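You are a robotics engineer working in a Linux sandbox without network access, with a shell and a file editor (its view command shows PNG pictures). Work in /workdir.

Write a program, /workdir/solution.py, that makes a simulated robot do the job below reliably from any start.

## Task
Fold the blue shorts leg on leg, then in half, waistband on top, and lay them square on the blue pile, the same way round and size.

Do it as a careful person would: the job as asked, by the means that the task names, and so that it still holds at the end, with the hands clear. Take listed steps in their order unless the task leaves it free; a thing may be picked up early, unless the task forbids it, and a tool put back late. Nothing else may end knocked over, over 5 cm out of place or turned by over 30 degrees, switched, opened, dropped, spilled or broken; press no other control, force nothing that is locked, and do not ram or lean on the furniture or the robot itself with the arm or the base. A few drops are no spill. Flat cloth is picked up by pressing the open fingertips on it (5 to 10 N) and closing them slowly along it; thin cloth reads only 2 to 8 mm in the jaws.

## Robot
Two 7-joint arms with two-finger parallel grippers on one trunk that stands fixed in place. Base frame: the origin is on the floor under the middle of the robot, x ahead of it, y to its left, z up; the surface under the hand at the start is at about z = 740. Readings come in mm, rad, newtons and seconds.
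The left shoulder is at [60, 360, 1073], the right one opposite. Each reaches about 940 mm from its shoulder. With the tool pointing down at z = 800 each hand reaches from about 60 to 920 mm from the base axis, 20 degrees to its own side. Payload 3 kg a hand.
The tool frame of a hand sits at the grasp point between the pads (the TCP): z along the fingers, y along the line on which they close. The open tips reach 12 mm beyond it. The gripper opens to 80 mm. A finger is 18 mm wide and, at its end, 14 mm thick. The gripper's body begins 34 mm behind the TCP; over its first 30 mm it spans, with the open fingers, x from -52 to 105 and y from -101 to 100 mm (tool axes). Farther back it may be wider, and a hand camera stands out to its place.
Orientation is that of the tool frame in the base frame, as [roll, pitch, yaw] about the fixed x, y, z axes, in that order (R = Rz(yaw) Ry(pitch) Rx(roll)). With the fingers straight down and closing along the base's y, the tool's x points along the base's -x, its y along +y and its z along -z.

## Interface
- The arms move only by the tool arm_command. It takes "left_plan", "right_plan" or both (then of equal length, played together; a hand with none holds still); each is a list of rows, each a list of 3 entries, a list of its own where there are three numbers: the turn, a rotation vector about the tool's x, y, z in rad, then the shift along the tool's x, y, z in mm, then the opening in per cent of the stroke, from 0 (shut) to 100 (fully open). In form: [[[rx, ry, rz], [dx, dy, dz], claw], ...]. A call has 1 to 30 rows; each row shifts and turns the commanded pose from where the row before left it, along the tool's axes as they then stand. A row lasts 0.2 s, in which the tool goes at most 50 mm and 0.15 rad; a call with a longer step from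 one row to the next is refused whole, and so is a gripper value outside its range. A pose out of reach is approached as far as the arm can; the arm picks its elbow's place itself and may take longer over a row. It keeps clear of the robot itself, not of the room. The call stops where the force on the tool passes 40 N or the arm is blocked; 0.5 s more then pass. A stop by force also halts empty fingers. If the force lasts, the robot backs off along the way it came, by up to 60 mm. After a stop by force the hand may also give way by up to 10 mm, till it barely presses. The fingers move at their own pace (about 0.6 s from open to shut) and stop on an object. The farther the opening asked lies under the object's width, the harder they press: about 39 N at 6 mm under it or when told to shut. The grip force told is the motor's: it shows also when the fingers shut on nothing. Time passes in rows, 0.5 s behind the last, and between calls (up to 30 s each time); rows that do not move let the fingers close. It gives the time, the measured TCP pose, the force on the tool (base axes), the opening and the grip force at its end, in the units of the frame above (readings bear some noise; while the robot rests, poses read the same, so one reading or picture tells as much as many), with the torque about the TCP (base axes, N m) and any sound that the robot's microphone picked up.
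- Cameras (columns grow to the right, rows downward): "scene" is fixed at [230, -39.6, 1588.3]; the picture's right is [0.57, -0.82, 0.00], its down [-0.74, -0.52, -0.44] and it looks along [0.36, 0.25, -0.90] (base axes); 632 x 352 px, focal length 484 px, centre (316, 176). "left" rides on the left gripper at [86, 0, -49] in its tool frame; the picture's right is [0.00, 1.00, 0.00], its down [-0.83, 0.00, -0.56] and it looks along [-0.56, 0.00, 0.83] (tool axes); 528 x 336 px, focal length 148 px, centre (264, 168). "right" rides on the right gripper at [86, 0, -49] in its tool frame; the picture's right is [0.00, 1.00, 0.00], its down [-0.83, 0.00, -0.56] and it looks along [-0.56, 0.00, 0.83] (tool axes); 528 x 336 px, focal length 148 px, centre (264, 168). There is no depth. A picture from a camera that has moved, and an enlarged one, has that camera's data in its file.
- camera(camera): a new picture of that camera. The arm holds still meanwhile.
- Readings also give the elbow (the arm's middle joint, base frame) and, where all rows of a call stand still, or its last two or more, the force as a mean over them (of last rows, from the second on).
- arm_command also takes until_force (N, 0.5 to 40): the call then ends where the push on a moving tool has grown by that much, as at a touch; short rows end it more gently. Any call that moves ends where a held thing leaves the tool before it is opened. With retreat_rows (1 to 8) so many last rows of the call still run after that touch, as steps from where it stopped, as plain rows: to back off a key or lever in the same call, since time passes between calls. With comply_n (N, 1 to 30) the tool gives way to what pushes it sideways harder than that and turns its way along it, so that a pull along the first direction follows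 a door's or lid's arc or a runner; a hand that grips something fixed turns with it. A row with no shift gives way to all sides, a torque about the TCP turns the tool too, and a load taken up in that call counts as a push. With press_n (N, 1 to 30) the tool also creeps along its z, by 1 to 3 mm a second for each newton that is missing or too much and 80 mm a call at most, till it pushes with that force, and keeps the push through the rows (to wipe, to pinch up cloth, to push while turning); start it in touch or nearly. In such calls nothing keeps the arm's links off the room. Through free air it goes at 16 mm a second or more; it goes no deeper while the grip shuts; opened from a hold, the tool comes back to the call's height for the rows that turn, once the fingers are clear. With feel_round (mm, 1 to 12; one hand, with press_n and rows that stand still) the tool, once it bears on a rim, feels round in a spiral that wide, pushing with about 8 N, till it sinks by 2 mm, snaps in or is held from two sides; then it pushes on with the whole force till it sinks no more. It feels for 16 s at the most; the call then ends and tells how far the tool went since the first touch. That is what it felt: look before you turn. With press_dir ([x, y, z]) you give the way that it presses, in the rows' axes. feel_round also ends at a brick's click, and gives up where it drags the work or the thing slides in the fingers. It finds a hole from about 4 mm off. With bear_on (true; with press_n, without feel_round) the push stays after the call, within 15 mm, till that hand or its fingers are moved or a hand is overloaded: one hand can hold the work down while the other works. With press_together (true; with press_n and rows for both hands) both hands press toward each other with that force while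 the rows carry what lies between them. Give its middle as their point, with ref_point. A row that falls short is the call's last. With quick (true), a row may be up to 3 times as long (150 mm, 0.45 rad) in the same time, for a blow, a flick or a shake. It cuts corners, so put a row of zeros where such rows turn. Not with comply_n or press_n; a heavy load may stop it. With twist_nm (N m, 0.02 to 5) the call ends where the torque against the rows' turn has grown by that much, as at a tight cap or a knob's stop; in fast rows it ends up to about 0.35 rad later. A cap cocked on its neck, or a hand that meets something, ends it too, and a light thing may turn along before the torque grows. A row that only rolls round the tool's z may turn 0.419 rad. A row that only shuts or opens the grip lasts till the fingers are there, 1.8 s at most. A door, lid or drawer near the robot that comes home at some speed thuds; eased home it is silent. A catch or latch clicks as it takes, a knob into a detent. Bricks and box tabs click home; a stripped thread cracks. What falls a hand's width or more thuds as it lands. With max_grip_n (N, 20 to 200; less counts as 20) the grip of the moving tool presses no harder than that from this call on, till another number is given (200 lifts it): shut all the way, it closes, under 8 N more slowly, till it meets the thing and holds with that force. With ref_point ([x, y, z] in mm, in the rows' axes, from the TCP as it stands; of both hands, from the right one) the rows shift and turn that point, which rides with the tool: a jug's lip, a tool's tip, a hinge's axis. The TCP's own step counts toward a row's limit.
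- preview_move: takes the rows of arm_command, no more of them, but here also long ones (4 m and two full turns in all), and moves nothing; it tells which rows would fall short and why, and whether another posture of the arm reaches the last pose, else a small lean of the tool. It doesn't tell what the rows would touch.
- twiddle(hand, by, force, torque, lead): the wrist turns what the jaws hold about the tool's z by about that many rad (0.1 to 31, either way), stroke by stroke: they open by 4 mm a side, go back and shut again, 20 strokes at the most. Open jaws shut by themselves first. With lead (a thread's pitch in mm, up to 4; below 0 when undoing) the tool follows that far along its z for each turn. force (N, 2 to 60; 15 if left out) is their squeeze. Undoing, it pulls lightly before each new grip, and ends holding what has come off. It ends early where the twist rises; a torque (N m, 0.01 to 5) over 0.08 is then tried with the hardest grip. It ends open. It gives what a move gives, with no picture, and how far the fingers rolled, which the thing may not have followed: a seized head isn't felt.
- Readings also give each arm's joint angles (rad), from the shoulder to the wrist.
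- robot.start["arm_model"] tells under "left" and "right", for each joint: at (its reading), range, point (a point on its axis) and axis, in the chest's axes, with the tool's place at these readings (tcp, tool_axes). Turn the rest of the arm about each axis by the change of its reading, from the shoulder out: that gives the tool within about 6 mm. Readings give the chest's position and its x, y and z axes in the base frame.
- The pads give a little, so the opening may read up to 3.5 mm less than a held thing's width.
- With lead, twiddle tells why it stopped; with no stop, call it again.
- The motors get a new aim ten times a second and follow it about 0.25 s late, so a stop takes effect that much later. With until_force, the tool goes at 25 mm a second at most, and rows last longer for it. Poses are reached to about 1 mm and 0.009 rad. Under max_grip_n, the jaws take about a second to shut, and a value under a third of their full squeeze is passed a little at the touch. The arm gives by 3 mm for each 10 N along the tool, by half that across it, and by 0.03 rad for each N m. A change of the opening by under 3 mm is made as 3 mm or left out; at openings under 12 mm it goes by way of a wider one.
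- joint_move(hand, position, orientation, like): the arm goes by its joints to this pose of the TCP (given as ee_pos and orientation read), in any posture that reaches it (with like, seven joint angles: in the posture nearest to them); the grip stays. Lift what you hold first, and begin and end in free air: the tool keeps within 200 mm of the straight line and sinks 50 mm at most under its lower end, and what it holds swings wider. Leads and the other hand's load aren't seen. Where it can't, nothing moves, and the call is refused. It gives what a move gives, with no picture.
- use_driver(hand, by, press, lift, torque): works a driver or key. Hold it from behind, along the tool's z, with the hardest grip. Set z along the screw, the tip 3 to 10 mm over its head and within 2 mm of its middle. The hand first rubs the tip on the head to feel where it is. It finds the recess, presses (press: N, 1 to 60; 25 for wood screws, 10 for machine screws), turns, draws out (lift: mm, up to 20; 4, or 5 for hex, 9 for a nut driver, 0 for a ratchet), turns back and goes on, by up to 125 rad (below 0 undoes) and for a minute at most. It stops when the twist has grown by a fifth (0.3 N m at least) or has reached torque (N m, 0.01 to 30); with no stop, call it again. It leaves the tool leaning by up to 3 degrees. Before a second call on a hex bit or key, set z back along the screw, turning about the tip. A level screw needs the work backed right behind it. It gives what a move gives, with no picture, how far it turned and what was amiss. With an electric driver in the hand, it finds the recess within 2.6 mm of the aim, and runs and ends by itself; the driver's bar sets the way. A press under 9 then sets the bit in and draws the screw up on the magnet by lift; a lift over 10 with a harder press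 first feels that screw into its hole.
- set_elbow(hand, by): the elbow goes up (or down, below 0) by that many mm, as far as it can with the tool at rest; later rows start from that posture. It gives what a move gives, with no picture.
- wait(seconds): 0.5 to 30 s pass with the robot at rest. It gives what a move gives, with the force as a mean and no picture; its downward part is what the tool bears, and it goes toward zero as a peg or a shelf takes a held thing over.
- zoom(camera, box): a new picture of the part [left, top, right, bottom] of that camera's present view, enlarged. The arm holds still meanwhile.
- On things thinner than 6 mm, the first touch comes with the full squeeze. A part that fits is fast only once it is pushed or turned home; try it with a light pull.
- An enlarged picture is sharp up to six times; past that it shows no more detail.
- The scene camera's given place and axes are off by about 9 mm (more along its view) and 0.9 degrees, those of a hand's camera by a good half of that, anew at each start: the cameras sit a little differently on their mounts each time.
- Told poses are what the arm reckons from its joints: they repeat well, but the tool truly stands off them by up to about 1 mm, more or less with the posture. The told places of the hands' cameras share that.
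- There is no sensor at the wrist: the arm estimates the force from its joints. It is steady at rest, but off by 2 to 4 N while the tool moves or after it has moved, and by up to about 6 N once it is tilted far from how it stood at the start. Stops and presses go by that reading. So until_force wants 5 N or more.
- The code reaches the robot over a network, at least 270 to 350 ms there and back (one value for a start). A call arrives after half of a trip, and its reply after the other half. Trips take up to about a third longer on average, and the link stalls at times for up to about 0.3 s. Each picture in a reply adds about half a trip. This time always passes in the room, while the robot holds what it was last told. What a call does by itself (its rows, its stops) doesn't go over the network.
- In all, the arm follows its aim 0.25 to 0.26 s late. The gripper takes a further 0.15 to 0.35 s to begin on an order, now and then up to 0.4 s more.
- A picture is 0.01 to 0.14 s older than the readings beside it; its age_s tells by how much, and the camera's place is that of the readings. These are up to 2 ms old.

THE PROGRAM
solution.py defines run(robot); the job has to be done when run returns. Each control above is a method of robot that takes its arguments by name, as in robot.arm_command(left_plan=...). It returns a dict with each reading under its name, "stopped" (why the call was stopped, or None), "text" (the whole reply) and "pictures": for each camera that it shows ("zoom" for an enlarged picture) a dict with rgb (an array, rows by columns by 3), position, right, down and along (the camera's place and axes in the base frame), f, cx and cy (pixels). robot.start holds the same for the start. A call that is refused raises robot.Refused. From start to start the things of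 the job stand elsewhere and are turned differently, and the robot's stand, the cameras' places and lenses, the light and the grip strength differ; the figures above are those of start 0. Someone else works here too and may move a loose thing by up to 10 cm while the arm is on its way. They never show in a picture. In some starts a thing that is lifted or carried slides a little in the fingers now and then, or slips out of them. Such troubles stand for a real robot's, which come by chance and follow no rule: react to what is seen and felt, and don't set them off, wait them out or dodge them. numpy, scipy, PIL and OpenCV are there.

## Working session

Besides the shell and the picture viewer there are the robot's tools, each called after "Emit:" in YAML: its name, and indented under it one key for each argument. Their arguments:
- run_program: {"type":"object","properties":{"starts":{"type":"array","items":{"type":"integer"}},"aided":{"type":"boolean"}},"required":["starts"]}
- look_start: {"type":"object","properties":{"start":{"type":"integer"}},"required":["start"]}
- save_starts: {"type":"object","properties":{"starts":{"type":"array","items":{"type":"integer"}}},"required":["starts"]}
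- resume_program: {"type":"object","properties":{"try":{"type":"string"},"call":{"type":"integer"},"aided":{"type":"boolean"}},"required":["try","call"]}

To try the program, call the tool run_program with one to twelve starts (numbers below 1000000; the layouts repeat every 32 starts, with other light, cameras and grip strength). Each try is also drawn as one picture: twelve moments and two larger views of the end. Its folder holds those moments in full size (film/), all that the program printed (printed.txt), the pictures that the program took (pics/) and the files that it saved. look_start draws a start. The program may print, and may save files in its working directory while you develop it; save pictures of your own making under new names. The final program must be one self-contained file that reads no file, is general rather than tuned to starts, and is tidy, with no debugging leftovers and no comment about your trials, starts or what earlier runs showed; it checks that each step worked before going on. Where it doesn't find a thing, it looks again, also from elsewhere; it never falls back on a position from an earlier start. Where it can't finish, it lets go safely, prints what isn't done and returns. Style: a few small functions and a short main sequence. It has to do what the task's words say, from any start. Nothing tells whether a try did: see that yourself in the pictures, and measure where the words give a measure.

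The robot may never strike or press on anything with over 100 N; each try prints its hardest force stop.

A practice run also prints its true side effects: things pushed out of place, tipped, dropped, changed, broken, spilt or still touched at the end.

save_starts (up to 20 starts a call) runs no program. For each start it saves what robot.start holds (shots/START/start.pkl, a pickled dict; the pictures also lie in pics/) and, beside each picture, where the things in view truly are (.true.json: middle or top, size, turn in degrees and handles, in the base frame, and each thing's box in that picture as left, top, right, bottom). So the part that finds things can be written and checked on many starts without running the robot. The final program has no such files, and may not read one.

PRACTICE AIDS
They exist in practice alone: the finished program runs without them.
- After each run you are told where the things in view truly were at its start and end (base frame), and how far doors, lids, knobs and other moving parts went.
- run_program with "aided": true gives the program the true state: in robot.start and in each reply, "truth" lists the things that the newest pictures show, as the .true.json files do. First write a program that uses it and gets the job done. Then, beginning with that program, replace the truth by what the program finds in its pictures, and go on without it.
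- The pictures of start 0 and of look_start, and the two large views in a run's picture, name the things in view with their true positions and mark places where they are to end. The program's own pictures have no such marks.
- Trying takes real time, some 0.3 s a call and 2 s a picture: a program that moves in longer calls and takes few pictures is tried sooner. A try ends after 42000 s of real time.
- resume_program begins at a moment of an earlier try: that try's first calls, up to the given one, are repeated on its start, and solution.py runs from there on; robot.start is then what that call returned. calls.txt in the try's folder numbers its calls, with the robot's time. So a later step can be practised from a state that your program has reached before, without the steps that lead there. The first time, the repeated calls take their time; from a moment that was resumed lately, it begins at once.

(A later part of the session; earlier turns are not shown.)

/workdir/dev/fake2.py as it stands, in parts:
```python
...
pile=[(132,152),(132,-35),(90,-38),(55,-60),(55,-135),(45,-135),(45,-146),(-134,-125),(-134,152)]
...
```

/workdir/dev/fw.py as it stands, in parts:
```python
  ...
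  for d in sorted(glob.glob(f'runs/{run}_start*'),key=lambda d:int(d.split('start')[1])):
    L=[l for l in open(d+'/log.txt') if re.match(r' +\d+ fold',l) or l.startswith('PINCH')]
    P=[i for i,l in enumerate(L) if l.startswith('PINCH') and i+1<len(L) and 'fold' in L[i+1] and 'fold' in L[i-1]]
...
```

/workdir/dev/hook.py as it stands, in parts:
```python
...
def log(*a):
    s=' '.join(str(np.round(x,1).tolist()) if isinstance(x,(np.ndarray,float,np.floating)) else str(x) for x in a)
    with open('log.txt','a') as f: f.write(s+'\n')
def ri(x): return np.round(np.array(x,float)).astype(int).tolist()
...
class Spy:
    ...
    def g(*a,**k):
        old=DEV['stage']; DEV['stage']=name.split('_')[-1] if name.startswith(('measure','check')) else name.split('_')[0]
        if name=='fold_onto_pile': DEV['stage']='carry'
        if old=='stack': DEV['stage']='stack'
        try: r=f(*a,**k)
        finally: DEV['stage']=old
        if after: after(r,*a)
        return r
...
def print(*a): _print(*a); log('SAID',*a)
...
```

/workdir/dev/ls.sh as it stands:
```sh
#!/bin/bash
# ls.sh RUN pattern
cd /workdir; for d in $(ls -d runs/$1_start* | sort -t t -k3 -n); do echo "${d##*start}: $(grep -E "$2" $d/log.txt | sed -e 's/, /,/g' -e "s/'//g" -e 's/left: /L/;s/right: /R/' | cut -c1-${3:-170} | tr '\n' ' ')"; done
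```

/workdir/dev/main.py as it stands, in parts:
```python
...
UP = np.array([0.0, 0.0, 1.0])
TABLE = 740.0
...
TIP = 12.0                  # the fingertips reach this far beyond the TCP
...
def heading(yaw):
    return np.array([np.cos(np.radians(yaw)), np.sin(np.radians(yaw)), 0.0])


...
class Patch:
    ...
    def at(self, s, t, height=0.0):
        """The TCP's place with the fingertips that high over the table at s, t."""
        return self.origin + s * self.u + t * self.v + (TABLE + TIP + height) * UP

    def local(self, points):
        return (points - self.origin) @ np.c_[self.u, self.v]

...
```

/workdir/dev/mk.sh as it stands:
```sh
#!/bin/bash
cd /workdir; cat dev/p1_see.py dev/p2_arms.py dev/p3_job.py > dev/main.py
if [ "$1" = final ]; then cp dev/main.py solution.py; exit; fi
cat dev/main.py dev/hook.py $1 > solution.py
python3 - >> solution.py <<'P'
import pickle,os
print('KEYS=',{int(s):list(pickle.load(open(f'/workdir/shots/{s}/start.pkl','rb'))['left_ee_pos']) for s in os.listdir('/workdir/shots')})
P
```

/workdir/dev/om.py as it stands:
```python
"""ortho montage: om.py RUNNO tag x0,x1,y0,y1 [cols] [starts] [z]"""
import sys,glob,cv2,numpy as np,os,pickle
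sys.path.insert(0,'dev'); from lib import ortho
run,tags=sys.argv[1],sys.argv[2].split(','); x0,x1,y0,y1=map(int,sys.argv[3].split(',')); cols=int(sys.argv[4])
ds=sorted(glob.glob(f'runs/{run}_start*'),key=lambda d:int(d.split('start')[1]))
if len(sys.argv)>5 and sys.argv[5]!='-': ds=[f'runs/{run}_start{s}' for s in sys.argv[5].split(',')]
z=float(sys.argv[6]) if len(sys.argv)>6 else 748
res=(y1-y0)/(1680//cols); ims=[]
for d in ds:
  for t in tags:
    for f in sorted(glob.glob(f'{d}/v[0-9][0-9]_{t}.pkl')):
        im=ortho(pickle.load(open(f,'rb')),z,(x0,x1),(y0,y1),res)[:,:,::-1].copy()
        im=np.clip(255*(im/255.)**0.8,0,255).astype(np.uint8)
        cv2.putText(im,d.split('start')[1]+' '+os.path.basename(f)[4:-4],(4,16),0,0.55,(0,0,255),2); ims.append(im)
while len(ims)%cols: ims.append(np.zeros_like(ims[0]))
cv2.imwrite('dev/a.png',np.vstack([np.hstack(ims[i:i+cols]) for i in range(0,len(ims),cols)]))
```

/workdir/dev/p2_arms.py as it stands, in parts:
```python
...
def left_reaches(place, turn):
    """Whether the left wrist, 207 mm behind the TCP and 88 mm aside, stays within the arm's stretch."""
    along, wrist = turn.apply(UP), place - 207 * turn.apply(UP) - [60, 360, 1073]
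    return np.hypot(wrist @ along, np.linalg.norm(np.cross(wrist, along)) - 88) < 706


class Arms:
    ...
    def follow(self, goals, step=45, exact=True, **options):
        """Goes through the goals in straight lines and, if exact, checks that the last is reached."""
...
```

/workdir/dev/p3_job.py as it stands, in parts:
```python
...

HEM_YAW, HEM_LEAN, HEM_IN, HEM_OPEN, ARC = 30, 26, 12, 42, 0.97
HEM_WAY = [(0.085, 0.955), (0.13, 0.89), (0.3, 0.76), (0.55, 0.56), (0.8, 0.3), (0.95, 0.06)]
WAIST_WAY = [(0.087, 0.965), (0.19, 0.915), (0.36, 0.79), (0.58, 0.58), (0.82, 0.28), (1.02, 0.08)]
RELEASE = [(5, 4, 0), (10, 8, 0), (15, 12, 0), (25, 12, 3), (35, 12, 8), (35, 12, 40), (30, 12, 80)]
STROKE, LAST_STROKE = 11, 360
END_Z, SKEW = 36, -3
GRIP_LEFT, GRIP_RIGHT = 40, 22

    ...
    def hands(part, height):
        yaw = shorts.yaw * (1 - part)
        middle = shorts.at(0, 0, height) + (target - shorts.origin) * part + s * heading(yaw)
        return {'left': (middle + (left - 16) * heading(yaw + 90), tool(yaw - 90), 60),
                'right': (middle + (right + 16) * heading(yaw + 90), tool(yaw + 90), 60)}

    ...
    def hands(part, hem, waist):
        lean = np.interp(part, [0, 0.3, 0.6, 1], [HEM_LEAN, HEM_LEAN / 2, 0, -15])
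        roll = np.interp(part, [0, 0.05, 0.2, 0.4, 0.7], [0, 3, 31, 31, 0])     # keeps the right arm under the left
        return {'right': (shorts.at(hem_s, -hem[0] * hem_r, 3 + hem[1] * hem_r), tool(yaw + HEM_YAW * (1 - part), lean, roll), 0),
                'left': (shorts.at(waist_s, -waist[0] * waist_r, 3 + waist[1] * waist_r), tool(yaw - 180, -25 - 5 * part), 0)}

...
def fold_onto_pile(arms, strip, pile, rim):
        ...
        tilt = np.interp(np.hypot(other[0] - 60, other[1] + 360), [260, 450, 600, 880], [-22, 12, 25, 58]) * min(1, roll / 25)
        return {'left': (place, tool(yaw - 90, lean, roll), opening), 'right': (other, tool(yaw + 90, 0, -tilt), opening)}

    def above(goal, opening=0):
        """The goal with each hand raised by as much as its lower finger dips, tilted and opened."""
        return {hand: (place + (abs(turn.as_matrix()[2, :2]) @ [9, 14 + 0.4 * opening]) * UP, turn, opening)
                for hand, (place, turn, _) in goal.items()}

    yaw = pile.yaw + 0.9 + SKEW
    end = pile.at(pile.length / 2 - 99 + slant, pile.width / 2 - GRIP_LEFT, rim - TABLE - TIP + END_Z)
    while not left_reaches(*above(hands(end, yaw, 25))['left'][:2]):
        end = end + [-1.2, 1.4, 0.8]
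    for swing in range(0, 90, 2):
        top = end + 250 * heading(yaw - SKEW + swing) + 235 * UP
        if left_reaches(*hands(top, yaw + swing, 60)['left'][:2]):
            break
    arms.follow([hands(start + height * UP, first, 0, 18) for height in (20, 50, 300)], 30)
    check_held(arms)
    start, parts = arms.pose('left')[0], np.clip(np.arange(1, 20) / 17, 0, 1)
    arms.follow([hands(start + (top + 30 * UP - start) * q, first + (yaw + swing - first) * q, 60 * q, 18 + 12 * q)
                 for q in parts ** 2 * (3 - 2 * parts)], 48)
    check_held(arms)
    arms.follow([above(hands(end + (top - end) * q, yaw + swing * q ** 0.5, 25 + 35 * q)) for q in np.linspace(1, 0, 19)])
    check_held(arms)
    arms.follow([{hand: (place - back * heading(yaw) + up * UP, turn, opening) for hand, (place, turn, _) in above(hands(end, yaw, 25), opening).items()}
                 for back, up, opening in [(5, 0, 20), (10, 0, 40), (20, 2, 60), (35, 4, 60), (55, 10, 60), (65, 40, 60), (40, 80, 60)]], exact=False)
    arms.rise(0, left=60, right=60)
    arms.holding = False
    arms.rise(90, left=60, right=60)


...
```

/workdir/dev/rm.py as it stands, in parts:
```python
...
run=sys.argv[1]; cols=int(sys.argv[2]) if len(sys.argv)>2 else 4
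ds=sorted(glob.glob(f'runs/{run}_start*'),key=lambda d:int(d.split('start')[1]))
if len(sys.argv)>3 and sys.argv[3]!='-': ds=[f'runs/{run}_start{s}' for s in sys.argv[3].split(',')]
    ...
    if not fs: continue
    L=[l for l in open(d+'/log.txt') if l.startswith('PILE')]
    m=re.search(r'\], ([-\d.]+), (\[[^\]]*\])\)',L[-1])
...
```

```bash
cd /workdir; python3 dev/om.py 016 raw-r,strip-r 260,860,-260,200 8; cp dev/a.png dev/b.png; python3 dev/rm.py 016 6
cat > dev/st.py <<'E'
"""summary: st.py RUN"""
import sys,glob,re,ast,numpy as np
run=sys.argv[1]
for d in sorted(glob.glob(f'runs/{run}_start*'),key=lambda d:int(d.split('start')[1])):
    L=open(d+'/log.txt').read().split('\n'); g=lambda k:[l for l in L if l.startswith(k)]
    C=lambda l:np.array(ast.literal_eval(re.search(r'\[\[[-\d, \[\]]*?\]\]',l)[0]))
    V=ast.literal_eval(g('VARIANT')[0][8:]); V.pop('PEEK',0)
    o=[d.split('start')[1],' '.join(f'{k[:6]}={v}' if not isinstance(v,list) else k[:6] for k,v in V.items()),'|']
    W=[re.findall(r'w([\d.]+)',l) for l in L if re.match(r' +\d+ fold',l)]
    if len(W)>4: o+=['hem',W[-5][1],W[-3][1],f'n{(len(W)-8)//5+1}']
    try:
        c=C(g('STRIP')[0]); o+=['dH',(c[0]-c[1])[:2].tolist(),'dW',(c[3]-c[2]).tolist(),'W',re.search(r'yaw (\S+) size \[\d+, (\d+)',g('STRIP')[0]).groups()]
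        for l in g('HANG'): c=C(l); o+=['h',c[0,1],c[1,1],c[4,1]]
        l=g('OVER')[-1]; c=C(l); o+=['END',c[:2,:2].tolist(),c[2,:2].tolist(),c[4].tolist(),'top',l.split(',')[-1].strip(' ).0')]
    except Exception as e: pass
    o+=[l[:60] for l in g('SAID Not')]
    print(re.sub(r"[']",'',' '.join(map(str,o))).replace(', ',','))
E
python3 dev/st.py 016
```

```text
0 SKEW=0 LAST_S=360 | hem 3.2 2.9 n1 dH [11,-15] dW [-12,8,21] W (2.0,307) h -253 -248 13 h -252 -246 -5 h -243 -241 19 END [[171,-128],[211,-127]] [278,-39] [280,137,797] top 815
2 SKEW=-3 LAST_S=360 HEM_OP=62 HEM_IN=16 | hem 4.2 4.3 n1 dH [21,-8] dW [-2,23,22] W (-2.25,318) h -246 -267 40 h -243 -265 28 h -234 -252 52 END [[159,-131],[207,-152]] [269,-44] [275,149,785] top 812
6 SKEW=-6 LAST_S=360 | hem 3.5 2.6 n1 dH [13,23] dW [2,14,27] W (-0.5,296) h -257 -266 56 h -252 -267 37 h -233 -264 60 END [[141,-128],[178,-165]] [271,-27] [272,151,793] top 812
9 SKEW=0 LAST_S=360 HEM_OP=62 HEM_IN=16 | hem 6.6 2.9 n1 dH [15,-26] dW [-7,-1,27] W (1.0,321) h -261 -260 22 h -262 -259 8 h -260 -254 32 END [[185,-151],[207,-143]] [269,-16] [264,144,795] top 812
10 SKEW=-3 LAST_S=360 RELEAS | hem 3.9 3.6 n1 dH [12,-22] dW [-7,-3,30] W (-1.0,325) h -271 -267 44 h -268 -264 38 h -242 -254 54 END [[158,-140],[190,-156]] [268,-1] [257,149,791] top 808
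14 SKEW=0 LAST_S=415 HEM_OP=62 HEM_IN=16 | hem 5.2 4.9 n1 dH [14,-1] dW [0,6,22] W (-0.25,310) h -251 -260 24 h -254 -256 16 h -222 -225 71 END [[200,-116],[225,-119]] [260,-2] [234,179,778] top 82 SAID Not done: the shorts do not lie square on the pile (out
15 SKEW=-6 LAST_S=360 HEM_OP=62 HEM_IN=16 RELEAS | hem 4.2 3.8 n1 dH [13,-7] dW [-5,9,26] W (0.0,316) h -267 -270 57 h -259 -272 48 h -250 -265 91 END [[172,-148],[177,-165]] [263,20] [234,189,754] top 819
16 SKEW=0 LAST_S=415 | hem 3.4 3.1 n1 dH [28,-6] dW [3,1,21] W (-1.5,318) h -240 -251 29 h -232 -249 0 h -243 -250 33 END [[171,-132],[215,-139]] [272,-31] [274,147,794] top 811
19 SKEW=-3 LAST_S=415 HEM_OP=62 HEM_IN=16 | hem 4.2 4.0 n1 dH [15,-19] dW [0,0,21] W (0.5,316) h -264 -254 27 h -266 -253 3 h -227 -209 85 END [[204,-126],[226,-109]] [257,15] [231,185,768] top 82
20 SKEW=-6 LAST_S=415 | hem 3.4 3.4 n1 dH [22,-12] dW [0,6,22] W (0.25,309) h -262 -264 44 h -253 -267 36 h -249 -254 70 END [[145,-149],[199,-162]] [257,-20] [258,159,788] top 825
26 SKEW=-3 LAST_S=415 RELEAS | hem 3.5 3.2 n1 dH [19,-16] dW [-2,-10,17] W (1.0,309) h -266 -262 32 h -268 -261 22 h -237 -228 64 END [[202,-137],[211,-131]] [274,7] [255,160,786] top 816
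30 SKEW=-6 LAST_S=415 HEM_OP=62 HEM_IN=16 RELEAS | hem 3.5 3.5 n1 dH [22,-17] dW [3,-7,21] W (1.25,310) h -272 -260 46 h -271 -260 36 h -251 -241 72 END [[179,-154],[203,-146]] [249,1] [241,160,783] top 81
```

View /workdir/dev/b.png

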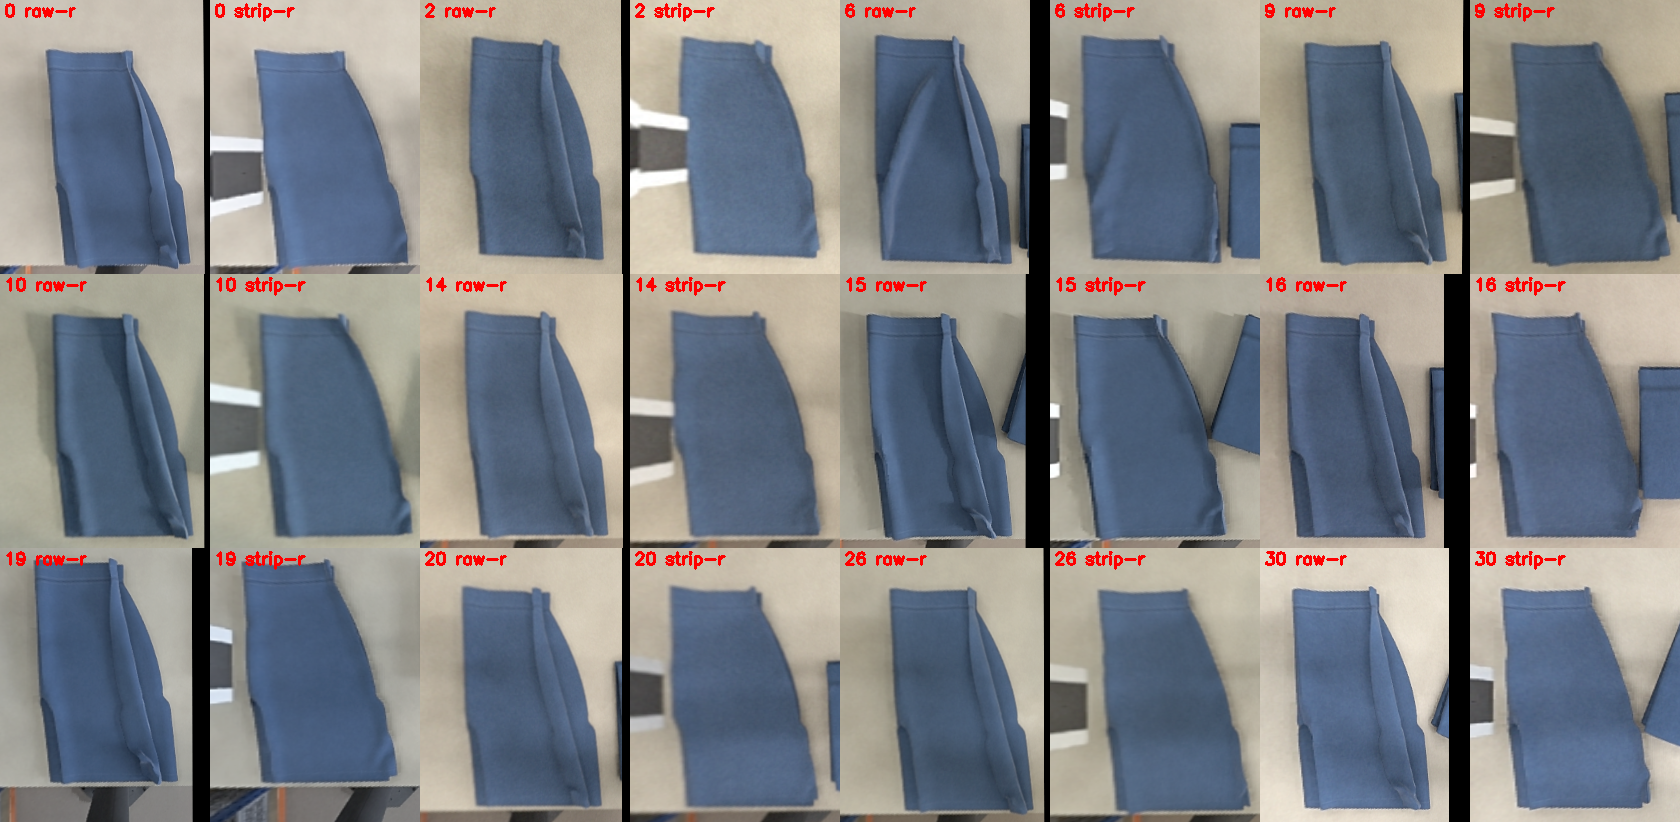

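View /workdir/dev/a.png

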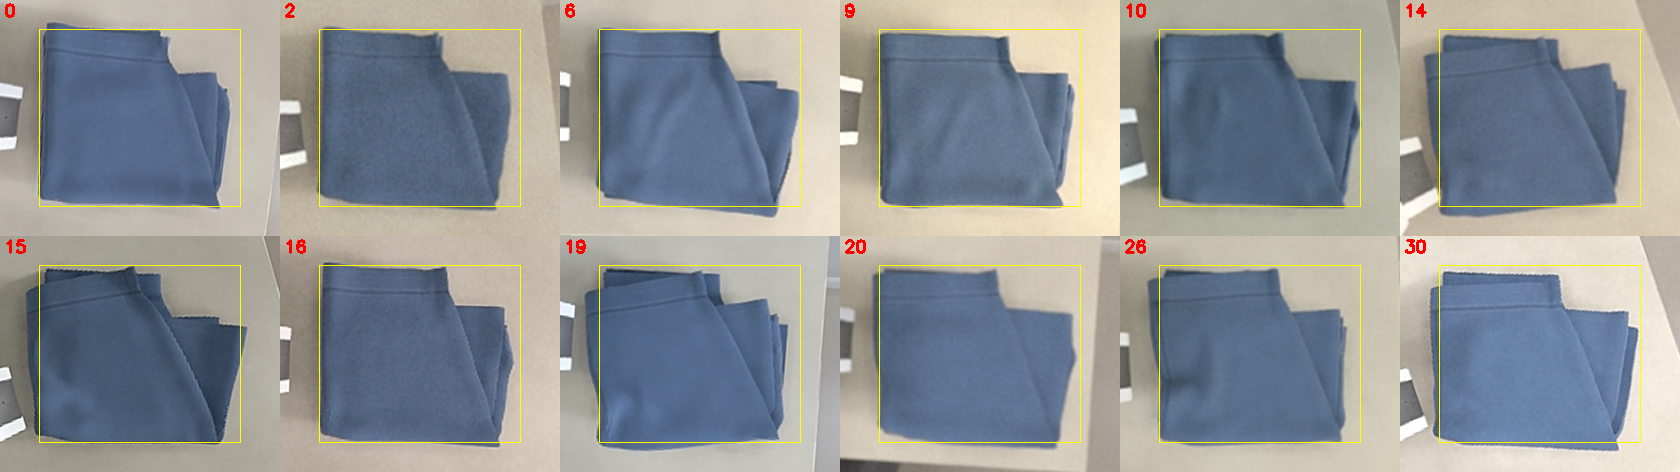

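```bash
cd /workdir; dev/ls.sh 016 'HANG [13]' 100 | sed -e 's/HANG//g'; for s in 6 15 30 19; do grep -E '^ +[0-9]+ carry|^PILE' runs/016_start$s/log.txt | head -9 | sed -n '1p;4,9p' | cut -c1-105 | sed -e 's/, /,/g'; done; grep -E '^ +[0-9]+ fold|SQUARE' runs/016_start6/log.txt | cut -c1-110; grep -E 'SQUARE' runs/016_start{30,15,16}/log.txt | cut -c1-90
```

```text
0:  1 [[-49,-253,-180],[-10,-248,-193],[-18,-152,-254],[27,-150,-232],[33,13,-250]]  3 [[133,-243,-37],[173,-241,-29],[242,-155,-37],[225,-157,-15],[245,19,-11]] 
2:  1 [[-51,-246,-168],[-1,-267,-205],[-9,-146,-251],[18,-125,-244],[15,40,-244]]  3 [[130,-234,-37],[178,-252,-41],[236,-142,-37],[233,-126,-13],[231,52,-25]] 
6:  1 [[-39,-257,-167],[0,-266,-189],[-9,-112,-251],[16,-100,-247],[28,56,-230]]  3 [[114,-233,-34],[159,-264,-28],[238,-115,-32],[238,-120,-8],[221,60,-12]] 
9:  1 [[-38,-261,-183],[4,-260,-191],[-10,-142,-249],[27,-155,-233],[30,22,-245]]  3 [[143,-260,-35],[171,-254,-23],[234,-127,-34],[228,-157,-15],[231,32,-13]] 
10:  1 [[-41,-271,-176],[-2,-267,-187],[-9,-113,-251],[21,-126,-238],[23,44,-232]]  3 [[135,-242,-37],[169,-254,-24],[235,-95,-37],[235,-134,-20],[215,54,-25]] 
14:  1 [[-52,-251,-178],[-14,-260,-203],[-1,-149,-251],[26,-150,-243],[41,24,-245]]  3 [[169,-222,-38],[192,-225,-33],[225,-106,-37],[225,-114,-16],[195,71,-40]] 
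15:  1 [[-28,-267,-168],[16,-270,-176],[-19,-112,-251],[14,-106,-245],[22,57,-228]]  3 [[147,-250,-38],[153,-265,-16],[224,-74,-36],[230,-84,-14],[181,91,-54]] 
16:  1 [[-40,-240,-168],[4,-251,-203],[-6,-142,-250],[17,-144,-247],[25,29,-248]]  3 [[133,-243,-34],[178,-250,-28],[238,-144,-34],[238,-151,-12],[241,33,-12]] 
19:  1 [[-40,-264,-179],[-4,-254,-204],[-16,-136,-249],[14,-134,-243],[35,27,-240]]  3 [[175,-227,-36],[196,-209,-32],[219,-85,-36],[228,-100,-16],[184,85,-42]] 
20:  1 [[-34,-262,-168],[5,-264,-203],[-8,-126,-246],[15,-120,-243],[45,44,-227]]  3 [[121,-249,-37],[179,-254,-37],[223,-108,-36],[233,-119,-16],[205,70,-23]] 
26:  1 [[-48,-266,-176],[-3,-262,-191],[3,-129,-257],[20,-149,-244],[30,32,-246]]  3 [[174,-237,-36],[184,-228,-26],[237,-87,-36],[239,-128,-24],[209,64,-30]] 
30:  1 [[-27,-272,-184],[3,-260,-202],[-14,-123,-246],[17,-135,-242],[17,46,-230]]  3 [[159,-251,-37],[183,-241,-28],[213,-88,-36],[229,-118,-21],[191,72,-34]] 
PILE o[307,-351] yaw 0.5 size [272,305] rim 761.1 ([0,-4],1.0,[443.0,-354.0,764.0])
    53 carry {'press_n': 10} | [512,76,760] F[1,1,4] w15.4 | [489,-122,757] F[1,0,3] w15.4 STOP s
    54 carry {'press_n': 10} | [512,76,759] F[1,2,10] w7.2 | [490,-122,757] F[-1,1,11] w8.1 
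    55 carry  | [512,76,1055] F[0,-2,-1] w7.0 | [488,-125,1056] F[0,3,-2] w8.1 
    57 carry  | [602,-233,1064] F[0,-2,1] w7.0 | [587,-433,1062] F[0,3,-1] w8.1 
    59 carry  | [353,-237,806] F[0,-1,2] w7.0 | [337,-439,801] F[4,3,1] w7.8 
    61 carry  | [315,-234,897] F[0,0,2] w48.1 | [297,-436,888] F[1,-1,-1] w47.6 
PILE o[462,-304] yaw -16.75 size [271,306] rim 763.1 ([0,-3],-16.0,[591.0,-346.0,764.0])
    53 carry {'press_n': 10} | [513,83,759] F[0,1,2] w17.3 | [492,-124,758] F[-2,0,2] w13.1 STOP 
    54 carry {'press_n': 10} | [514,82,758] F[2,2,10] w7.7 | [493,-124,756] F[-2,0,9] w8.3 
    55 carry  | [513,82,1055] F[2,-2,-4] w7.7 | [492,-128,1055] F[-1,2,-4] w8.0 
    57 carry  | [789,-209,1064] F[-1,-2,-4] w7.4 | [767,-418,1063] F[1,1,-2] w7.4 
    59 carry  | [540,-209,810] F[0,-1,-1] w7.0 | [463,-404,800] F[4,2,1] w7.7 
    61 carry  | [503,-195,899] F[1,0,-1] w48.0 | [424,-390,881] F[0,-1,-1] w47.7 
PILE o[408,-326] yaw -19.5 size [269,305] rim 762.8 ([2,-5],-19.0,[535.0,-376.0,764.0])
    60 carry {'press_n': 10} | [513,76,759] F[1,0,11] w8.2 | [497,-133,757] F[1,1,10] w9.0 
    61 carry  | [514,75,1054] F[0,0,-1] w8.2 | [495,-135,1055] F[0,0,-2] w8.6 
    63 carry  | [737,-273,1064] F[0,-1,2] w7.8 | [683,-479,1063] F[-2,3,0] w8.2 
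    65 carry  | [490,-236,810] F[-1,1,3] w7.4 | [400,-428,801] F[2,1,2] w8.2 
    67 carry  | [453,-220,899] F[-1,1,1] w48.0 | [364,-413,883] F[0,0,1] w48.4 
    68 carry  | [453,-220,899] F[-1,1,1] w48.0 | [364,-413,883] F[0,0,1] w48.4 
PILE o[559,-451] yaw 2.75 size [270,300] rim 763.2 ([1,-3],4.0,[695.0,-447.0,764.0])
    53 carry {'press_n': 10} | [563,68,760] F[1,0,10] w9.0 | [553,-139,757] F[2,1,10] w8.4 
    54 carry  | [563,69,1054] F[0,-3,-2] w7.9 | [554,-143,1056] F[1,4,0] w8.1 
    56 carry  | [788,-180,1063] F[0,-1,-1] w7.5 | [912,-348,1065] F[1,2,-4] w7.9 
    58 carry  | [596,-338,810] F[-1,-1,2] w7.3 | [597,-547,805] F[4,4,0] w7.7 
    60 carry  | [555,-338,898] F[0,0,1] w48.4 | [558,-550,894] F[1,-1,-2] w47.5 
    61 carry  | [555,-338,898] F[1,0,1] w48.4 | [558,-549,893] F[1,0,-2] w47.5 
SQUARE o[286, 133] yaw 0.0 size [474, 626] ([[1, 318, 745], [-3, -317, 743], [477, -200, 745], [476, 194, 750]
    23 fold  | [683, 368, 886] F[0, 2, 1] w40.0 | [406, 53, 901] F[1, 0, 0] w33.9 
    24 fold  | [742, 309, 825] F[-2, 1, 2] w40.0 | [310, 424, 824] F[-1, 0, 0] w33.9 
    25 fold  | [739, 308, 766] F[0, 1, 2] w40.0 | [306, 422, 766] F[0, 0, 1] w33.9 
    26 fold {'press_n': 9} | [745, 291, 758] F[-1, 3, 10] w5.8 | [319, 415, 757] F[-1, 2, 10] w3.5 
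    27 fold  | [744, 118, 902] F[-1, 2, 2] w5.8 | [320, 109, 1019] F[1, 1, -1] w2.6 
    28 fold  | [745, -30, 769] F[-3, 0, 3] w5.8 | [319, -135, 773] F[2, 0, 0] w2.6 
    29 fold  | [716, -29, 849] F[-1, 0, 1] w39.7 | [319, -147, 853] F[2, 0, -1] w39.7 
    30 fold  | [616, 233, 952] F[0, 0, 2] w0.0 | [345, -67, 872] F[0, 0, 0] w0.0 
runs/016_start30/log.txt:SQUARE o[286, 133] yaw 0.0 size [474, 626] ([[0, 317, 743], [-2, 
runs/016_start15/log.txt:SQUARE o[295, 142] yaw -0.25 size [471, 624] ([[1, 317, 744], [-5
runs/016_start16/log.txt:SQUARE o[290, 146] yaw -0.25 size [470, 624] ([[0, 317, 744], [-2
```

```bash
cd /workdir; python3 - <<'E'
p=open('dev/p3_job.py').read()
p=p.replace("= 30, 26, 12, 42, 0.97","= 30, 26, 16, 62, 0.97").replace("(0.8, 0.3), (0.95, 0.06)]","(0.79, 0.3), (0.93, 0.06)]")
p=p.replace("STROKE, LAST_STROKE = 11, 360","STROKE, LAST_STROKE = 11, 415").replace("END_Z, SKEW = 36, -3","END_Z, SKEW, OVER, SHARE, FORWARD = 35, -4, 8, 1.0, 250").replace("GRIP_LEFT, GRIP_RIGHT = 40, 22","GRIP_LEFT, GRIP_RIGHT = 32, 22")
a=p.index("    yaw = pile.yaw + 0.9 + SKEW"); b=p.index("    arms.follow([hands(start + height * UP")
p=p[:a]+'''    def within_reach(place, yaw):
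        while not left_reaches(*above(hands(place, yaw, 25))['left'][:2]):
            place = place + [-1.2, 1.4, 0]
        return place

    yaw = pile.yaw + 0.9 + SKEW
    end = pile.at(pile.length / 2 - 97 + slant, pile.width / 2 - GRIP_LEFT - 3, rim - TABLE - TIP + END_Z)
    for swing in range(0, 90, 2):
        top = within_reach(end, yaw) + FORWARD * heading(pile.yaw - 1 + swing) + 235 * UP
        if left_reaches(*hands(top, yaw + swing, 60)['left'][:2]):
            break
    over = OVER * min(1, swing / 20)
    end = within_reach(end + SHARE * span * np.radians(over) * pile.u, yaw - over)
    log('PLAN', swing, over, ri(pile.local(end)), ri(pile.local(top)))
'''+p[b:]
p=p.replace("yaw + swing * q ** 0.5, 25 + 35 * q))","yaw - over + (swing + over) * q ** 0.5, 25 + 35 * q))")
p=p.replace("above(hands(end, yaw, 25), opening)","above(hands(end, yaw - over, 25), opening)")
open('dev/p3_job.py','w').write(p)
p=open('dev/p2_arms.py').read()
p=p.replace("- 88) < 706","- 88) < 708")
open('dev/p2_arms.py','w').write(p)
p=open('dev/st.py').read()
p=p.replace("        for l in g('HANG'): c=C(l); o+=['h',c[0,1],c[1,1],c[4,1]]\n","        o+=[l[5:] for l in g('PLAN')]\n")
open('dev/st.py','w').write(p)
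E
cat > dev/v17.py <<'E'
IDS=[3,14,17,19,22,26,28,15,13,30,25,21]
def variant(s):
    k=IDS.index(s)
    return dict(OVER=[10,6,6,10][k%4],SHARE=[1,1,0.4,0.4][(k+k//4)%4],FORWARD=[250,232][k%3==2])
E
dev/mk.sh dev/v17.py; for s in 3 17 21; do IK=1 python3 dev/fake2.py $s 2>&1 | tail -2; grep -E 'PLAN|ERROR|VARI' /tmp/fk/log.txt | cut -c1-110 | tail -20; done
```

```text
The shorts are folded and lie on the pile.
calls 43 clock 122.2
VARIANT {'OVER': 10, 'SHARE': 1, 'FORWARD': 250}
PLAN 64 10 [33, 138] [147, 340]
The shorts are folded and lie on the pile.
calls 43 clock 121.8
VARIANT {'OVER': 6, 'SHARE': 0.4, 'FORWARD': 232}
PLAN 32 6 [45, 123] [236, 240]
The shorts are folded and lie on the pile.
calls 43 clock 122.0
VARIANT {'OVER': 10, 'SHARE': 1, 'FORWARD': 232}
PLAN 12 6.0 [67, 113] [270, 157]
```

Emit:
run_program:
  starts: [3,14,17,19,22,26,28,15,13,30,25,21]
  aided: true

```text
start 3: the program ran to its end; ended at 137 s after 61 calls; force stops 0; side effects: none; picture: runs/017_start3/film.png
truly, at the start (base frame, mm): blue shorts middle [578.0, 70.0, 743.0], its own corners (two of the hem, then the upper outer ends) [[340.0, 387.0, 746.0], [340.0, -247.0, 746.0], [820.0, -128.0, 747.0], [819.0, 265.0, 751.0]], the middle of its top edge [820.0, 70.0, 742.0], 100% lying open; folded blue shorts middle [664.0, -464.0, 764.0], turned -114.0 degrees; folded blue shorts middle [672.0, -449.0, 748.0], turned -116.0 degrees
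truly, at the end (base frame, mm): blue shorts middle [630.0, -379.0, 776.0], its own corners (two of the hem, then the upper outer ends) [[629.0, -570.0, 773.0], [647.0, -571.0, 778.0], [745.0, -462.0, 774.0], [737.0, -483.0, 787.0]], the middle of its top edge [799.0, -306.0, 758.0], 29% lying open; folded blue shorts middle [664.0, -465.0, 764.0], turned -113.0 degrees; folded blue shorts middle [671.0, -450.0, 748.0], turned -116.0 degrees
Not done: the shorts do not lie square on the pile (out by 34 mm)

start 14: the program ran to its end; ended at 188 s after 75 calls; force stops 0; side effects: none; picture: runs/017_start14/film.png
truly, at the start (base frame, mm): blue shorts middle [568.0, 120.0, 743.0], its own corners (two of the hem, then the upper outer ends) [[301.0, 413.0, 746.0], [361.0, -218.0, 746.0], [827.0, -54.0, 747.0], [790.0, 336.0, 751.0]], the middle of its top edge [809.0, 143.0, 742.0], 100% lying open; folded blue shorts middle [635.0, -478.0, 764.0], turned -110.0 degrees; folded blue shorts middle [640.0, -465.0, 748.0], turned -112.0 degrees
truly, at the end (base frame, mm): blue shorts middle [619.0, -427.0, 783.0], its own corners (two of the hem, then the upper outer ends) [[636.0, -552.0, 773.0], [631.0, -629.0, 774.0], [750.0, -523.0, 776.0], [751.0, -510.0, 799.0]], the middle of its top edge [792.0, -334.0, 763.0], 30% lying open; folded blue shorts middle [635.0, -478.0, 764.0], turned -110.0 degrees; folded blue shorts middle [640.0, -465.0, 748.0], turned -112.0 degrees
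Not done: the shorts do not lie square on the pile (out by 27 mm)

start 17: the program ran to its end; ended at 136 s after 60 calls; force stops 0; side effects: none; picture: runs/017_start17/film.png
truly, at the start (base frame, mm): blue shorts middle [556.0, 107.0, 743.0], its own corners (two of the hem, then the upper outer ends) [[314.0, 421.0, 746.0], [323.0, -213.0, 746.0], [800.0, -88.0, 747.0], [794.0, 305.0, 751.0]], the middle of its top edge [798.0, 111.0, 742.0], 100% lying open; folded blue shorts middle [638.0, -506.0, 764.0], turned -86.0 degrees; folded blue shorts middle [631.0, -506.0, 748.0], turned -88.0 degrees
truly, at the end (base frame, mm): blue shorts middle [610.0, -468.0, 782.0], its own corners (two of the hem, then the upper outer ends) [[674.0, -646.0, 774.0], [700.0, -636.0, 778.0], [769.0, -465.0, 774.0], [772.0, -507.0, 789.0]], the middle of its top edge [736.0, -320.0, 766.0], 31% lying open; folded blue shorts middle [638.0, -506.0, 764.0], turned -86.0 degrees; folded blue shorts middle [631.0, -506.0, 748.0], turned -88.0 degrees
The shorts are folded and lie on the pile.

start 19: the program ran to its end; ended at 135 s after 60 calls; force stops 0; side effects: none; picture: runs/017_start19/film.png
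truly, at the start (base frame, mm): blue shorts middle [625.0, 177.0, 743.0], its own corners (two of the hem, then the upper outer ends) [[351.0, 463.0, 746.0], [427.0, -166.0, 746.0], [889.0, 9.0, 747.0], [841.0, 399.0, 751.0]], the middle of its top edge [865.0, 206.0, 742.0], 100% lying open
truly, at the end (base frame, mm): blue shorts middle [669.0, -424.0, 782.0], its own corners (two of the hem, then the upper outer ends) [[740.0, -600.0, 773.0], [745.0, -607.0, 789.0], [816.0, -450.0, 774.0], [816.0, -478.0, 787.0]], the middle of its top edge [802.0, -287.0, 793.0], 31% lying open; folded blue shorts middle [695.0, -447.0, 764.0], turned -86.0 degrees; folded blue shorts middle [688.0, -447.0, 748.0], turned -89.0 degrees
The shorts are folded and lie on the pile.

start 22: the program ran to its end; ended at 141 s after 60 calls; force stops 0; side effects: none; picture: runs/017_start22/film.png
truly, at the start (base frame, mm): blue shorts middle [578.0, 70.0, 743.0], its own corners (two of the hem, then the upper outer ends) [[340.0, 387.0, 746.0], [340.0, -247.0, 746.0], [820.0, -128.0, 747.0], [819.0, 265.0, 751.0]], the middle of its top edge [820.0, 70.0, 742.0], 100% lying open; folded blue shorts middle [616.0, -512.0, 764.0], turned -86.0 degrees; folded blue shorts middle [608.0, -511.0, 748.0], turned -89.0 degrees
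truly, at the end (base frame, mm): blue shorts middle [600.0, -476.0, 782.0], its own corners (two of the hem, then the upper outer ends) [[672.0, -661.0, 773.0], [690.0, -643.0, 775.0], [739.0, -500.0, 774.0], [747.0, -534.0, 787.0]], the middle of its top edge [733.0, -341.0, 783.0], 31% lying open; folded blue shorts middle [616.0, -512.0, 764.0], turned -86.0 degrees; folded blue shorts middle [608.0, -511.0, 748.0], turned -89.0 degrees
The shorts are folded and lie on the pile.

start 26: the program ran to its end; ended at 128 s after 60 calls; force stops 0; side effects: none; picture: runs/017_start26/film.png
truly, at the start (base frame, mm): blue shorts middle [551.0, 101.0, 743.0], its own corners (two of the hem, then the upper outer ends) [[316.0, 421.0, 747.0], [310.0, -213.0, 746.0], [790.0, -99.0, 747.0], [794.0, 293.0, 751.0]], the middle of its top edge [793.0, 99.0, 742.0], 100% lying open; folded blue shorts middle [646.0, -454.0, 764.0], turned -93.0 degrees
truly, at the end (base frame, mm): blue shorts middle [612.0, -424.0, 783.0], its own corners (two of the hem, then the upper outer ends) [[630.0, -586.0, 773.0], [674.0, -607.0, 776.0], [759.0, -463.0, 774.0], [767.0, -484.0, 787.0]], the middle of its top edge [762.0, -292.0, 783.0], 31% lying open; folded blue shorts middle [646.0, -454.0, 764.0], turned -93.0 degrees; folded blue shorts middle [637.0, -450.0, 748.0], turned -96.0 degrees
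The shorts are folded and lie on the pile.

start 28: the program ran to its end; ended at 136 s after 60 calls; force stops 0; side effects: none; picture: runs/017_start28/film.png
truly, at the start (base frame, mm): blue shorts middle [578.0, 70.0, 743.0], its own corners (two of the hem, then the upper outer ends) [[340.0, 387.0, 746.0], [340.0, -247.0, 746.0], [820.0, -128.0, 747.0], [819.0, 265.0, 751.0]], the middle of its top edge [820.0, 70.0, 742.0], 100% lying open; folded blue shorts middle [661.0, -451.0, 764.0], turned -93.0 degrees; folded blue shorts middle [652.0, -447.0, 748.0], turned -96.0 degrees
truly, at the end (base frame, mm): blue shorts middle [642.0, -429.0, 782.0], its own corners (two of the hem, then the upper outer ends) [[703.0, -600.0, 773.0], [708.0, -602.0, 782.0], [795.0, -466.0, 774.0], [785.0, -501.0, 788.0]], the middle of its top edge [796.0, -313.0, 793.0], 31% lying open; folded blue shorts middle [661.0, -451.0, 764.0], turned -93.0 degrees; folded blue shorts middle [652.0, -447.0, 748.0], turned -96.0 degrees
The shorts are folded and lie on the pile.

start 15: the program ran to its end; ended at 147 s after 60 calls; force stops 0; side effects: none; picture: runs/017_start15/film.png
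truly, at the start (base frame, mm): blue shorts middle [578.0, 170.0, 743.0], its own corners (two of the hem, then the upper outer ends) [[340.0, 487.0, 746.0], [340.0, -147.0, 746.0], [820.0, -28.0, 747.0], [819.0, 365.0, 751.0]], the middle of its top edge [820.0, 170.0, 742.0], 100% lying open
truly, at the end (base frame, mm): blue shorts middle [590.0, -325.0, 783.0], its own corners (two of the hem, then the upper outer ends) [[585.0, -519.0, 765.0], [596.0, -522.0, 777.0], [721.0, -390.0, 773.0], [718.0, -422.0, 787.0]], the middle of its top edge [762.0, -233.0, 788.0], 31% lying open; folded blue shorts middle [591.0, -346.0, 764.0], turned -106.0 degrees; folded blue shorts middle [592.0, -334.0, 748.0], turned -109.0 degrees
The shorts are folded and lie on the pile.

start 13: the program ran to its end; ended at 137 s after 60 calls; force stops 0; side effects: none; picture: runs/017_start13/film.png
truly, at the start (base frame, mm): blue shorts middle [568.0, 123.0, 743.0], its own corners (two of the hem, then the upper outer ends) [[312.0, 426.0, 746.0], [349.0, -207.0, 746.0], [821.0, -61.0, 747.0], [797.0, 331.0, 751.0]], the middle of its top edge [810.0, 137.0, 742.0], 100% lying open; folded blue shorts middle [603.0, -499.0, 764.0], turned -81.0 degrees; folded blue shorts middle [597.0, -496.0, 748.0], turned -83.0 degrees
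truly, at the end (base frame, mm): blue shorts middle [574.0, -479.0, 783.0], its own corners (two of the hem, then the upper outer ends) [[655.0, -646.0, 776.0], [677.0, -643.0, 782.0], [716.0, -500.0, 773.0], [727.0, -525.0, 789.0]], the middle of its top edge [698.0, -335.0, 789.0], 30% lying open; folded blue shorts middle [603.0, -499.0, 764.0], turned -81.0 degrees; folded blue shorts middle [597.0, -496.0, 748.0], turned -83.0 degrees
Not done: the shorts do not lie square on the pile (out by 25 mm)

start 30: the program ran to its end; ended at 127 s after 60 calls; force stops 0; side effects: none; picture: runs/017_start30/film.png
truly, at the start (base frame, mm): blue shorts middle [528.0, 170.0, 743.0], its own corners (two of the hem, then the upper outer ends) [[290.0, 487.0, 746.0], [290.0, -147.0, 746.0], [770.0, -28.0, 747.0], [769.0, 365.0, 751.0]], the middle of its top edge [770.0, 170.0, 742.0], 100% lying open; folded blue shorts middle [534.0, -373.0, 764.0], turned -109.0 degrees; folded blue shorts middle [537.0, -360.0, 748.0], turned -111.0 degrees
truly, at the end (base frame, mm): blue shorts middle [530.0, -359.0, 782.0], its own corners (two of the hem, then the upper outer ends) [[523.0, -532.0, 773.0], [534.0, -554.0, 776.0], [655.0, -447.0, 774.0], [645.0, -465.0, 789.0]], the middle of its top edge [711.0, -284.0, 793.0], 31% lying open; folded blue shorts middle [537.0, -383.0, 764.0], turned -109.0 degrees; folded blue shorts middle [538.0, -362.0, 748.0], turned -111.0 degrees
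The shorts are folded and lie on the pile.

start 25: the program ran to its end; ended at 132 s after 60 calls; force stops 0; side effects: none; picture: runs/017_start25/film.png
truly, at the start (base frame, mm): blue shorts middle [620.0, 112.0, 743.0], its own corners (two of the hem, then the upper outer ends) [[381.0, 428.0, 747.0], [383.0, -206.0, 747.0], [862.0, -85.0, 747.0], [860.0, 307.0, 751.0]], the middle of its top edge [862.0, 113.0, 742.0], 100% lying open; folded blue shorts middle [603.0, -481.0, 764.0], turned -84.0 degrees; folded blue shorts middle [596.0, -480.0, 748.0], turned -86.0 degrees
truly, at the end (base frame, mm): blue shorts middle [596.0, -459.0, 782.0], its own corners (two of the hem, then the upper outer ends) [[680.0, -622.0, 772.0], [701.0, -617.0, 780.0], [744.0, -494.0, 773.0], [749.0, -507.0, 793.0]], the middle of its top edge [729.0, -317.0, 789.0], 30% lying open; folded blue shorts middle [603.0, -481.0, 764.0], turned -84.0 degrees; folded blue shorts middle [596.0, -480.0, 748.0], turned -86.0 degrees
The shorts are folded and lie on the pile.

start 21: the program ran to its end; ended at 105 s after 56 calls; force stops 0; side effects: none; picture: runs/017_start21/film.png
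truly, at the start (base frame, mm): blue shorts middle [570.0, 161.0, 743.0], its own corners (two of the hem, then the upper outer ends) [[350.0, 491.0, 746.0], [316.0, -143.0, 746.0], [800.0, -50.0, 747.0], [821.0, 343.0, 751.0]], the middle of its top edge [812.0, 148.0, 742.0], 100% lying open; folded blue shorts middle [546.0, -412.0, 764.0], turned -105.0 degrees
truly, at the end (base frame, mm): blue shorts middle [530.0, -28.0, 746.0], its own corners (two of the hem, then the upper outer ends) [[310.0, -196.0, 758.0], [284.0, -195.0, 742.0], [766.0, -94.0, 745.0], [763.0, -63.0, 768.0]], the middle of its top edge [772.0, 102.0, 748.0], 51% lying open; folded blue shorts middle [546.0, -412.0, 764.0], turned -105.0 degrees; folded blue shorts middle [546.0, -401.0, 748.0], turned -107.0 degrees
Not done: a move ended 133 mm short (out of reach)
```

```bash
cd /workdir; python3 dev/st.py 017; python3 dev/rm.py 017 6; tail -7 runs/017_start21/log.txt | cut -c1-200; grep -E '^ +[0-9]+ (fold|smooth)' runs/017_start21/log.txt | cut -c1-120 | head -14; grep -E 'STOP|PINCH' runs/017_start14/log.txt | cut -c1-190; grep -E ' carry' runs/017_start30/log.txt | tail -6| cut -c1-120
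```

```text
3 OVER=10 SHARE=1 FORWAR=250 | hem 4.8 5.0 n1 dH [12,-18] dW [-1,-12,17] W (-0.25,318) 66 10 [32,139] [141,346] END [[147,-117],[164,-110]] [208,30] [191,194,758] top 793 SAID Not done: the shorts do not lie square on the pile (out
13 OVER=10 SHARE=0.4 FORWAR=232 | hem 4.6 4.6 n1 dH [19,-6] dW [3,5,20] W (-0.25,310) 20 10 [59,116] [263,192] END [[166,-158],[188,-158]] [247,-22] [253,144,789] top 829 SAID Not done: the shorts do not lie square on the pile (out
14 OVER=6 SHARE=1 FORWAR=250 | hem 8.5 7.5 n1 dH [13,93] dW [-8,15,20] W (-3.0,327) 58 6 [52,124] [180,325] END [[161,-75],[183,-149]] [258,-8] [232,184,763] top 83 SAID Not done: the shorts do not lie square on the pile (out
15 OVER=10 SHARE=1 FORWAR=250 | hem 3.8 3.2 n1 dH [18,-20] dW [1,-6,20] W (-1.25,330) 14 7.0 [73,118] [289,174] END [[180,-170],[191,-170]] [273,-7] [267,155,788] top 817
17 OVER=6 SHARE=0.4 FORWAR=232 | hem 3.6 3.6 n1 dH [28,-15] dW [2,-7,20] W (-1.5,316) 34 6 [51,124] [239,245] END [[166,-148],[192,-139]] [271,28] [246,174,766] top 818
19 OVER=10 SHARE=0.4 FORWAR=250 | hem 3.1 3.1 n1 dH [18,-19] dW [-1,-4,20] W (1.0,315) 36 10 [58,117] [249,259] END [[173,-158],[178,-165]] [256,-12] [250,152,793] top 82
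21 OVER=10 SHARE=1 FORWAR=232 | hem 3.6 3.6 n1 dH [26,-2] dW [-3,31,23] W (-1.25,327) SAID Not done: a move ended 133 mm short (out of reach)
22 OVER=10 SHARE=1 FORWAR=250 | hem 4.9 4.9 n1 dH [16,-32] dW [1,-14,15] W (0.25,329) 32 10 [71,129] [258,244] END [[183,-157],[202,-140]] [258,1] [259,160,783] top 828
25 OVER=6 SHARE=1 FORWAR=250 | hem 5.8 3.6 n1 dH [21,-12] dW [2,6,22] W (-0.25,310) 20 6 [67,116] [281,197] END [[200,-152],[221,-149]] [275,-31] [276,147,789] top 824
26 OVER=6 SHARE=0.4 FORWAR=232 | hem 4.4 4.5 n1 dH [24,-11] dW [4,7,18] W (0.25,307) 30 6 [54,117] [248,229] END [[131,-139],[176,-157]] [251,-7] [241,164,783] top 827
28 OVER=6 SHARE=0.4 FORWAR=250 | hem 6.1 3.4 n1 dH [12,-18] dW [-1,-18,17] W (-0.25,322) 36 6 [55,117] [250,260] END [[188,-150],[193,-152]] [271,-10] [262,142,793] top 821
30 OVER=6 SHARE=0.4 FORWAR=250 | hem 6.2 3.5 n1 dH [9,-7] dW [-2,0,21] W (-1.25,314) 10 3.0 [48,117] [291,156] END [[170,-152],[188,-169]] [267,-29] [267,143,793] top 82
PILE o[417, -371] yaw -15.25 size [268, 302] rim 761.8 ([2, -6], -15.0, [546.0, -412.0, 764.0])
    52 strip  | [576, 90, 841] F[2, 1, -1] w0.0 | [542, -276, 939] F[-2, 2, 2] w0.0 
STRIP o[300, -53] yaw -1.25 size [487, 327] ([[19, -307, 758], [-7, -305, 742], [476, -209, 745], [473, -178, 768], [484, -13, 748]], 770.0) [[-142, 12], [-104, 160], [-45, 159], [41, 164]]
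    55 carry  | [569, 87, 838] F[2, 1, -1] w79.9 | [536, -242, 911] F[-2, 1, 2] w79.9 
SAID Not done: a move ended 133 mm short (out of reach)
    56 start  | [567, 88, 855] F[0, 2, 0] w47.9 | [536, -242, 930] F[-2, 1, 0] w47.9 
END 1173.1 104.8
    30 fold  | [681, 345, 885] F[-1, 0, 1] w39.9 | [409, 32, 901] F[2, -1, 1] w34.0 
    31 fold  | [741, 286, 824] F[0, 2, 0] w39.9 | [318, 379, 826] F[2, -2, 3] w50.2 
    32 fold  | [737, 284, 766] F[0, 2, 1] w39.9 | [314, 376, 765] F[2, -1, 4] w50.2 
    33 fold {'press_n': 9} | [744, 268, 758] F[-2, 6, 10] w4.6 | [330, 361, 758] F[2, 1, 10] w3.6 
    34 fold  | [744, 84, 892] F[-4, 1, 0] w4.6 | [334, 77, 973] F[1, -2, 0] w3.6 
    35 fold  | [746, -44, 767] F[-7, 2, 4] w4.6 | [337, -122, 772] F[6, 2, 4] w3.6 
    36 fold  | [716, -42, 847] F[-1, 2, 1] w39.6 | [335, -134, 851] F[-2, -1, 2] w39.6 
    37 fold  | [617, 212, 952] F[1, 1, 1] w0.0 | [349, -89, 872] F[0, 0, 1] w0.0 
    38 smooth  | [346, 56, 801] F[0, 2, 2] w39.9 | [346, -80, 807] F[1, 0, 2] w63.7 
    39 smooth  | [346, 56, 761] F[0, 1, 2] w39.9 | [346, -194, 806] F[1, 0, 2] w63.7 
    40 smooth  | [346, 56, 806] F[0, 2, 0] w39.9 | [346, -193, 852] F[1, 0, 2] w63.7 
    41 smooth  | [443, 86, 801] F[-2, 2, 0] w39.9 | [473, -45, 807] F[-1, -1, 1] w63.7 
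    42 smooth  | [443, 88, 761] F[0, 2, 0] w39.9 | [504, -179, 807] F[1, -1, 1] w63.7 
    43 smooth  | [444, 88, 805] F[0, 3, -2] w39.9 | [505, -180, 852] F[2, -1, 2] w63.7 
PINCH {'left': 5.5, 'right': 8.5}
PINCH {'left': 10.3, 'right': 6.2}
PINCH {'right': 6.4}
PINCH {'right': 6.2}
    51 carry  | [513, 79, 1054] F[0, 0, -1] w8.6 | [494, -136, 1056] F[1, 1, -2] w6.6 
    52 carry  | [736, -280, 1066] F[0, -2, 1] w8.2 | [692, -491, 1066] F[0, 2, -1] w6.6 
    53 carry  | [496, -239, 811] F[-1, 0, 1] w7.8 | [405, -434, 802] F[4, 1, 2] w7.0 
    54 carry  | [459, -222, 900] F[-1, -1, 1] w47.6 | [367, -419, 884] F[0, -1, 1] w48.0 
    55 carry  | [458, -222, 900] F[-1, -1, 1] w47.6 | [366, -419, 884] F[0, -1, 1] w48.0 
    56 carry  | [458, -223, 990] F[0, -2, 1] w47.6 | [367, -419, 973] F[0, 0, 2] w48.0 
```

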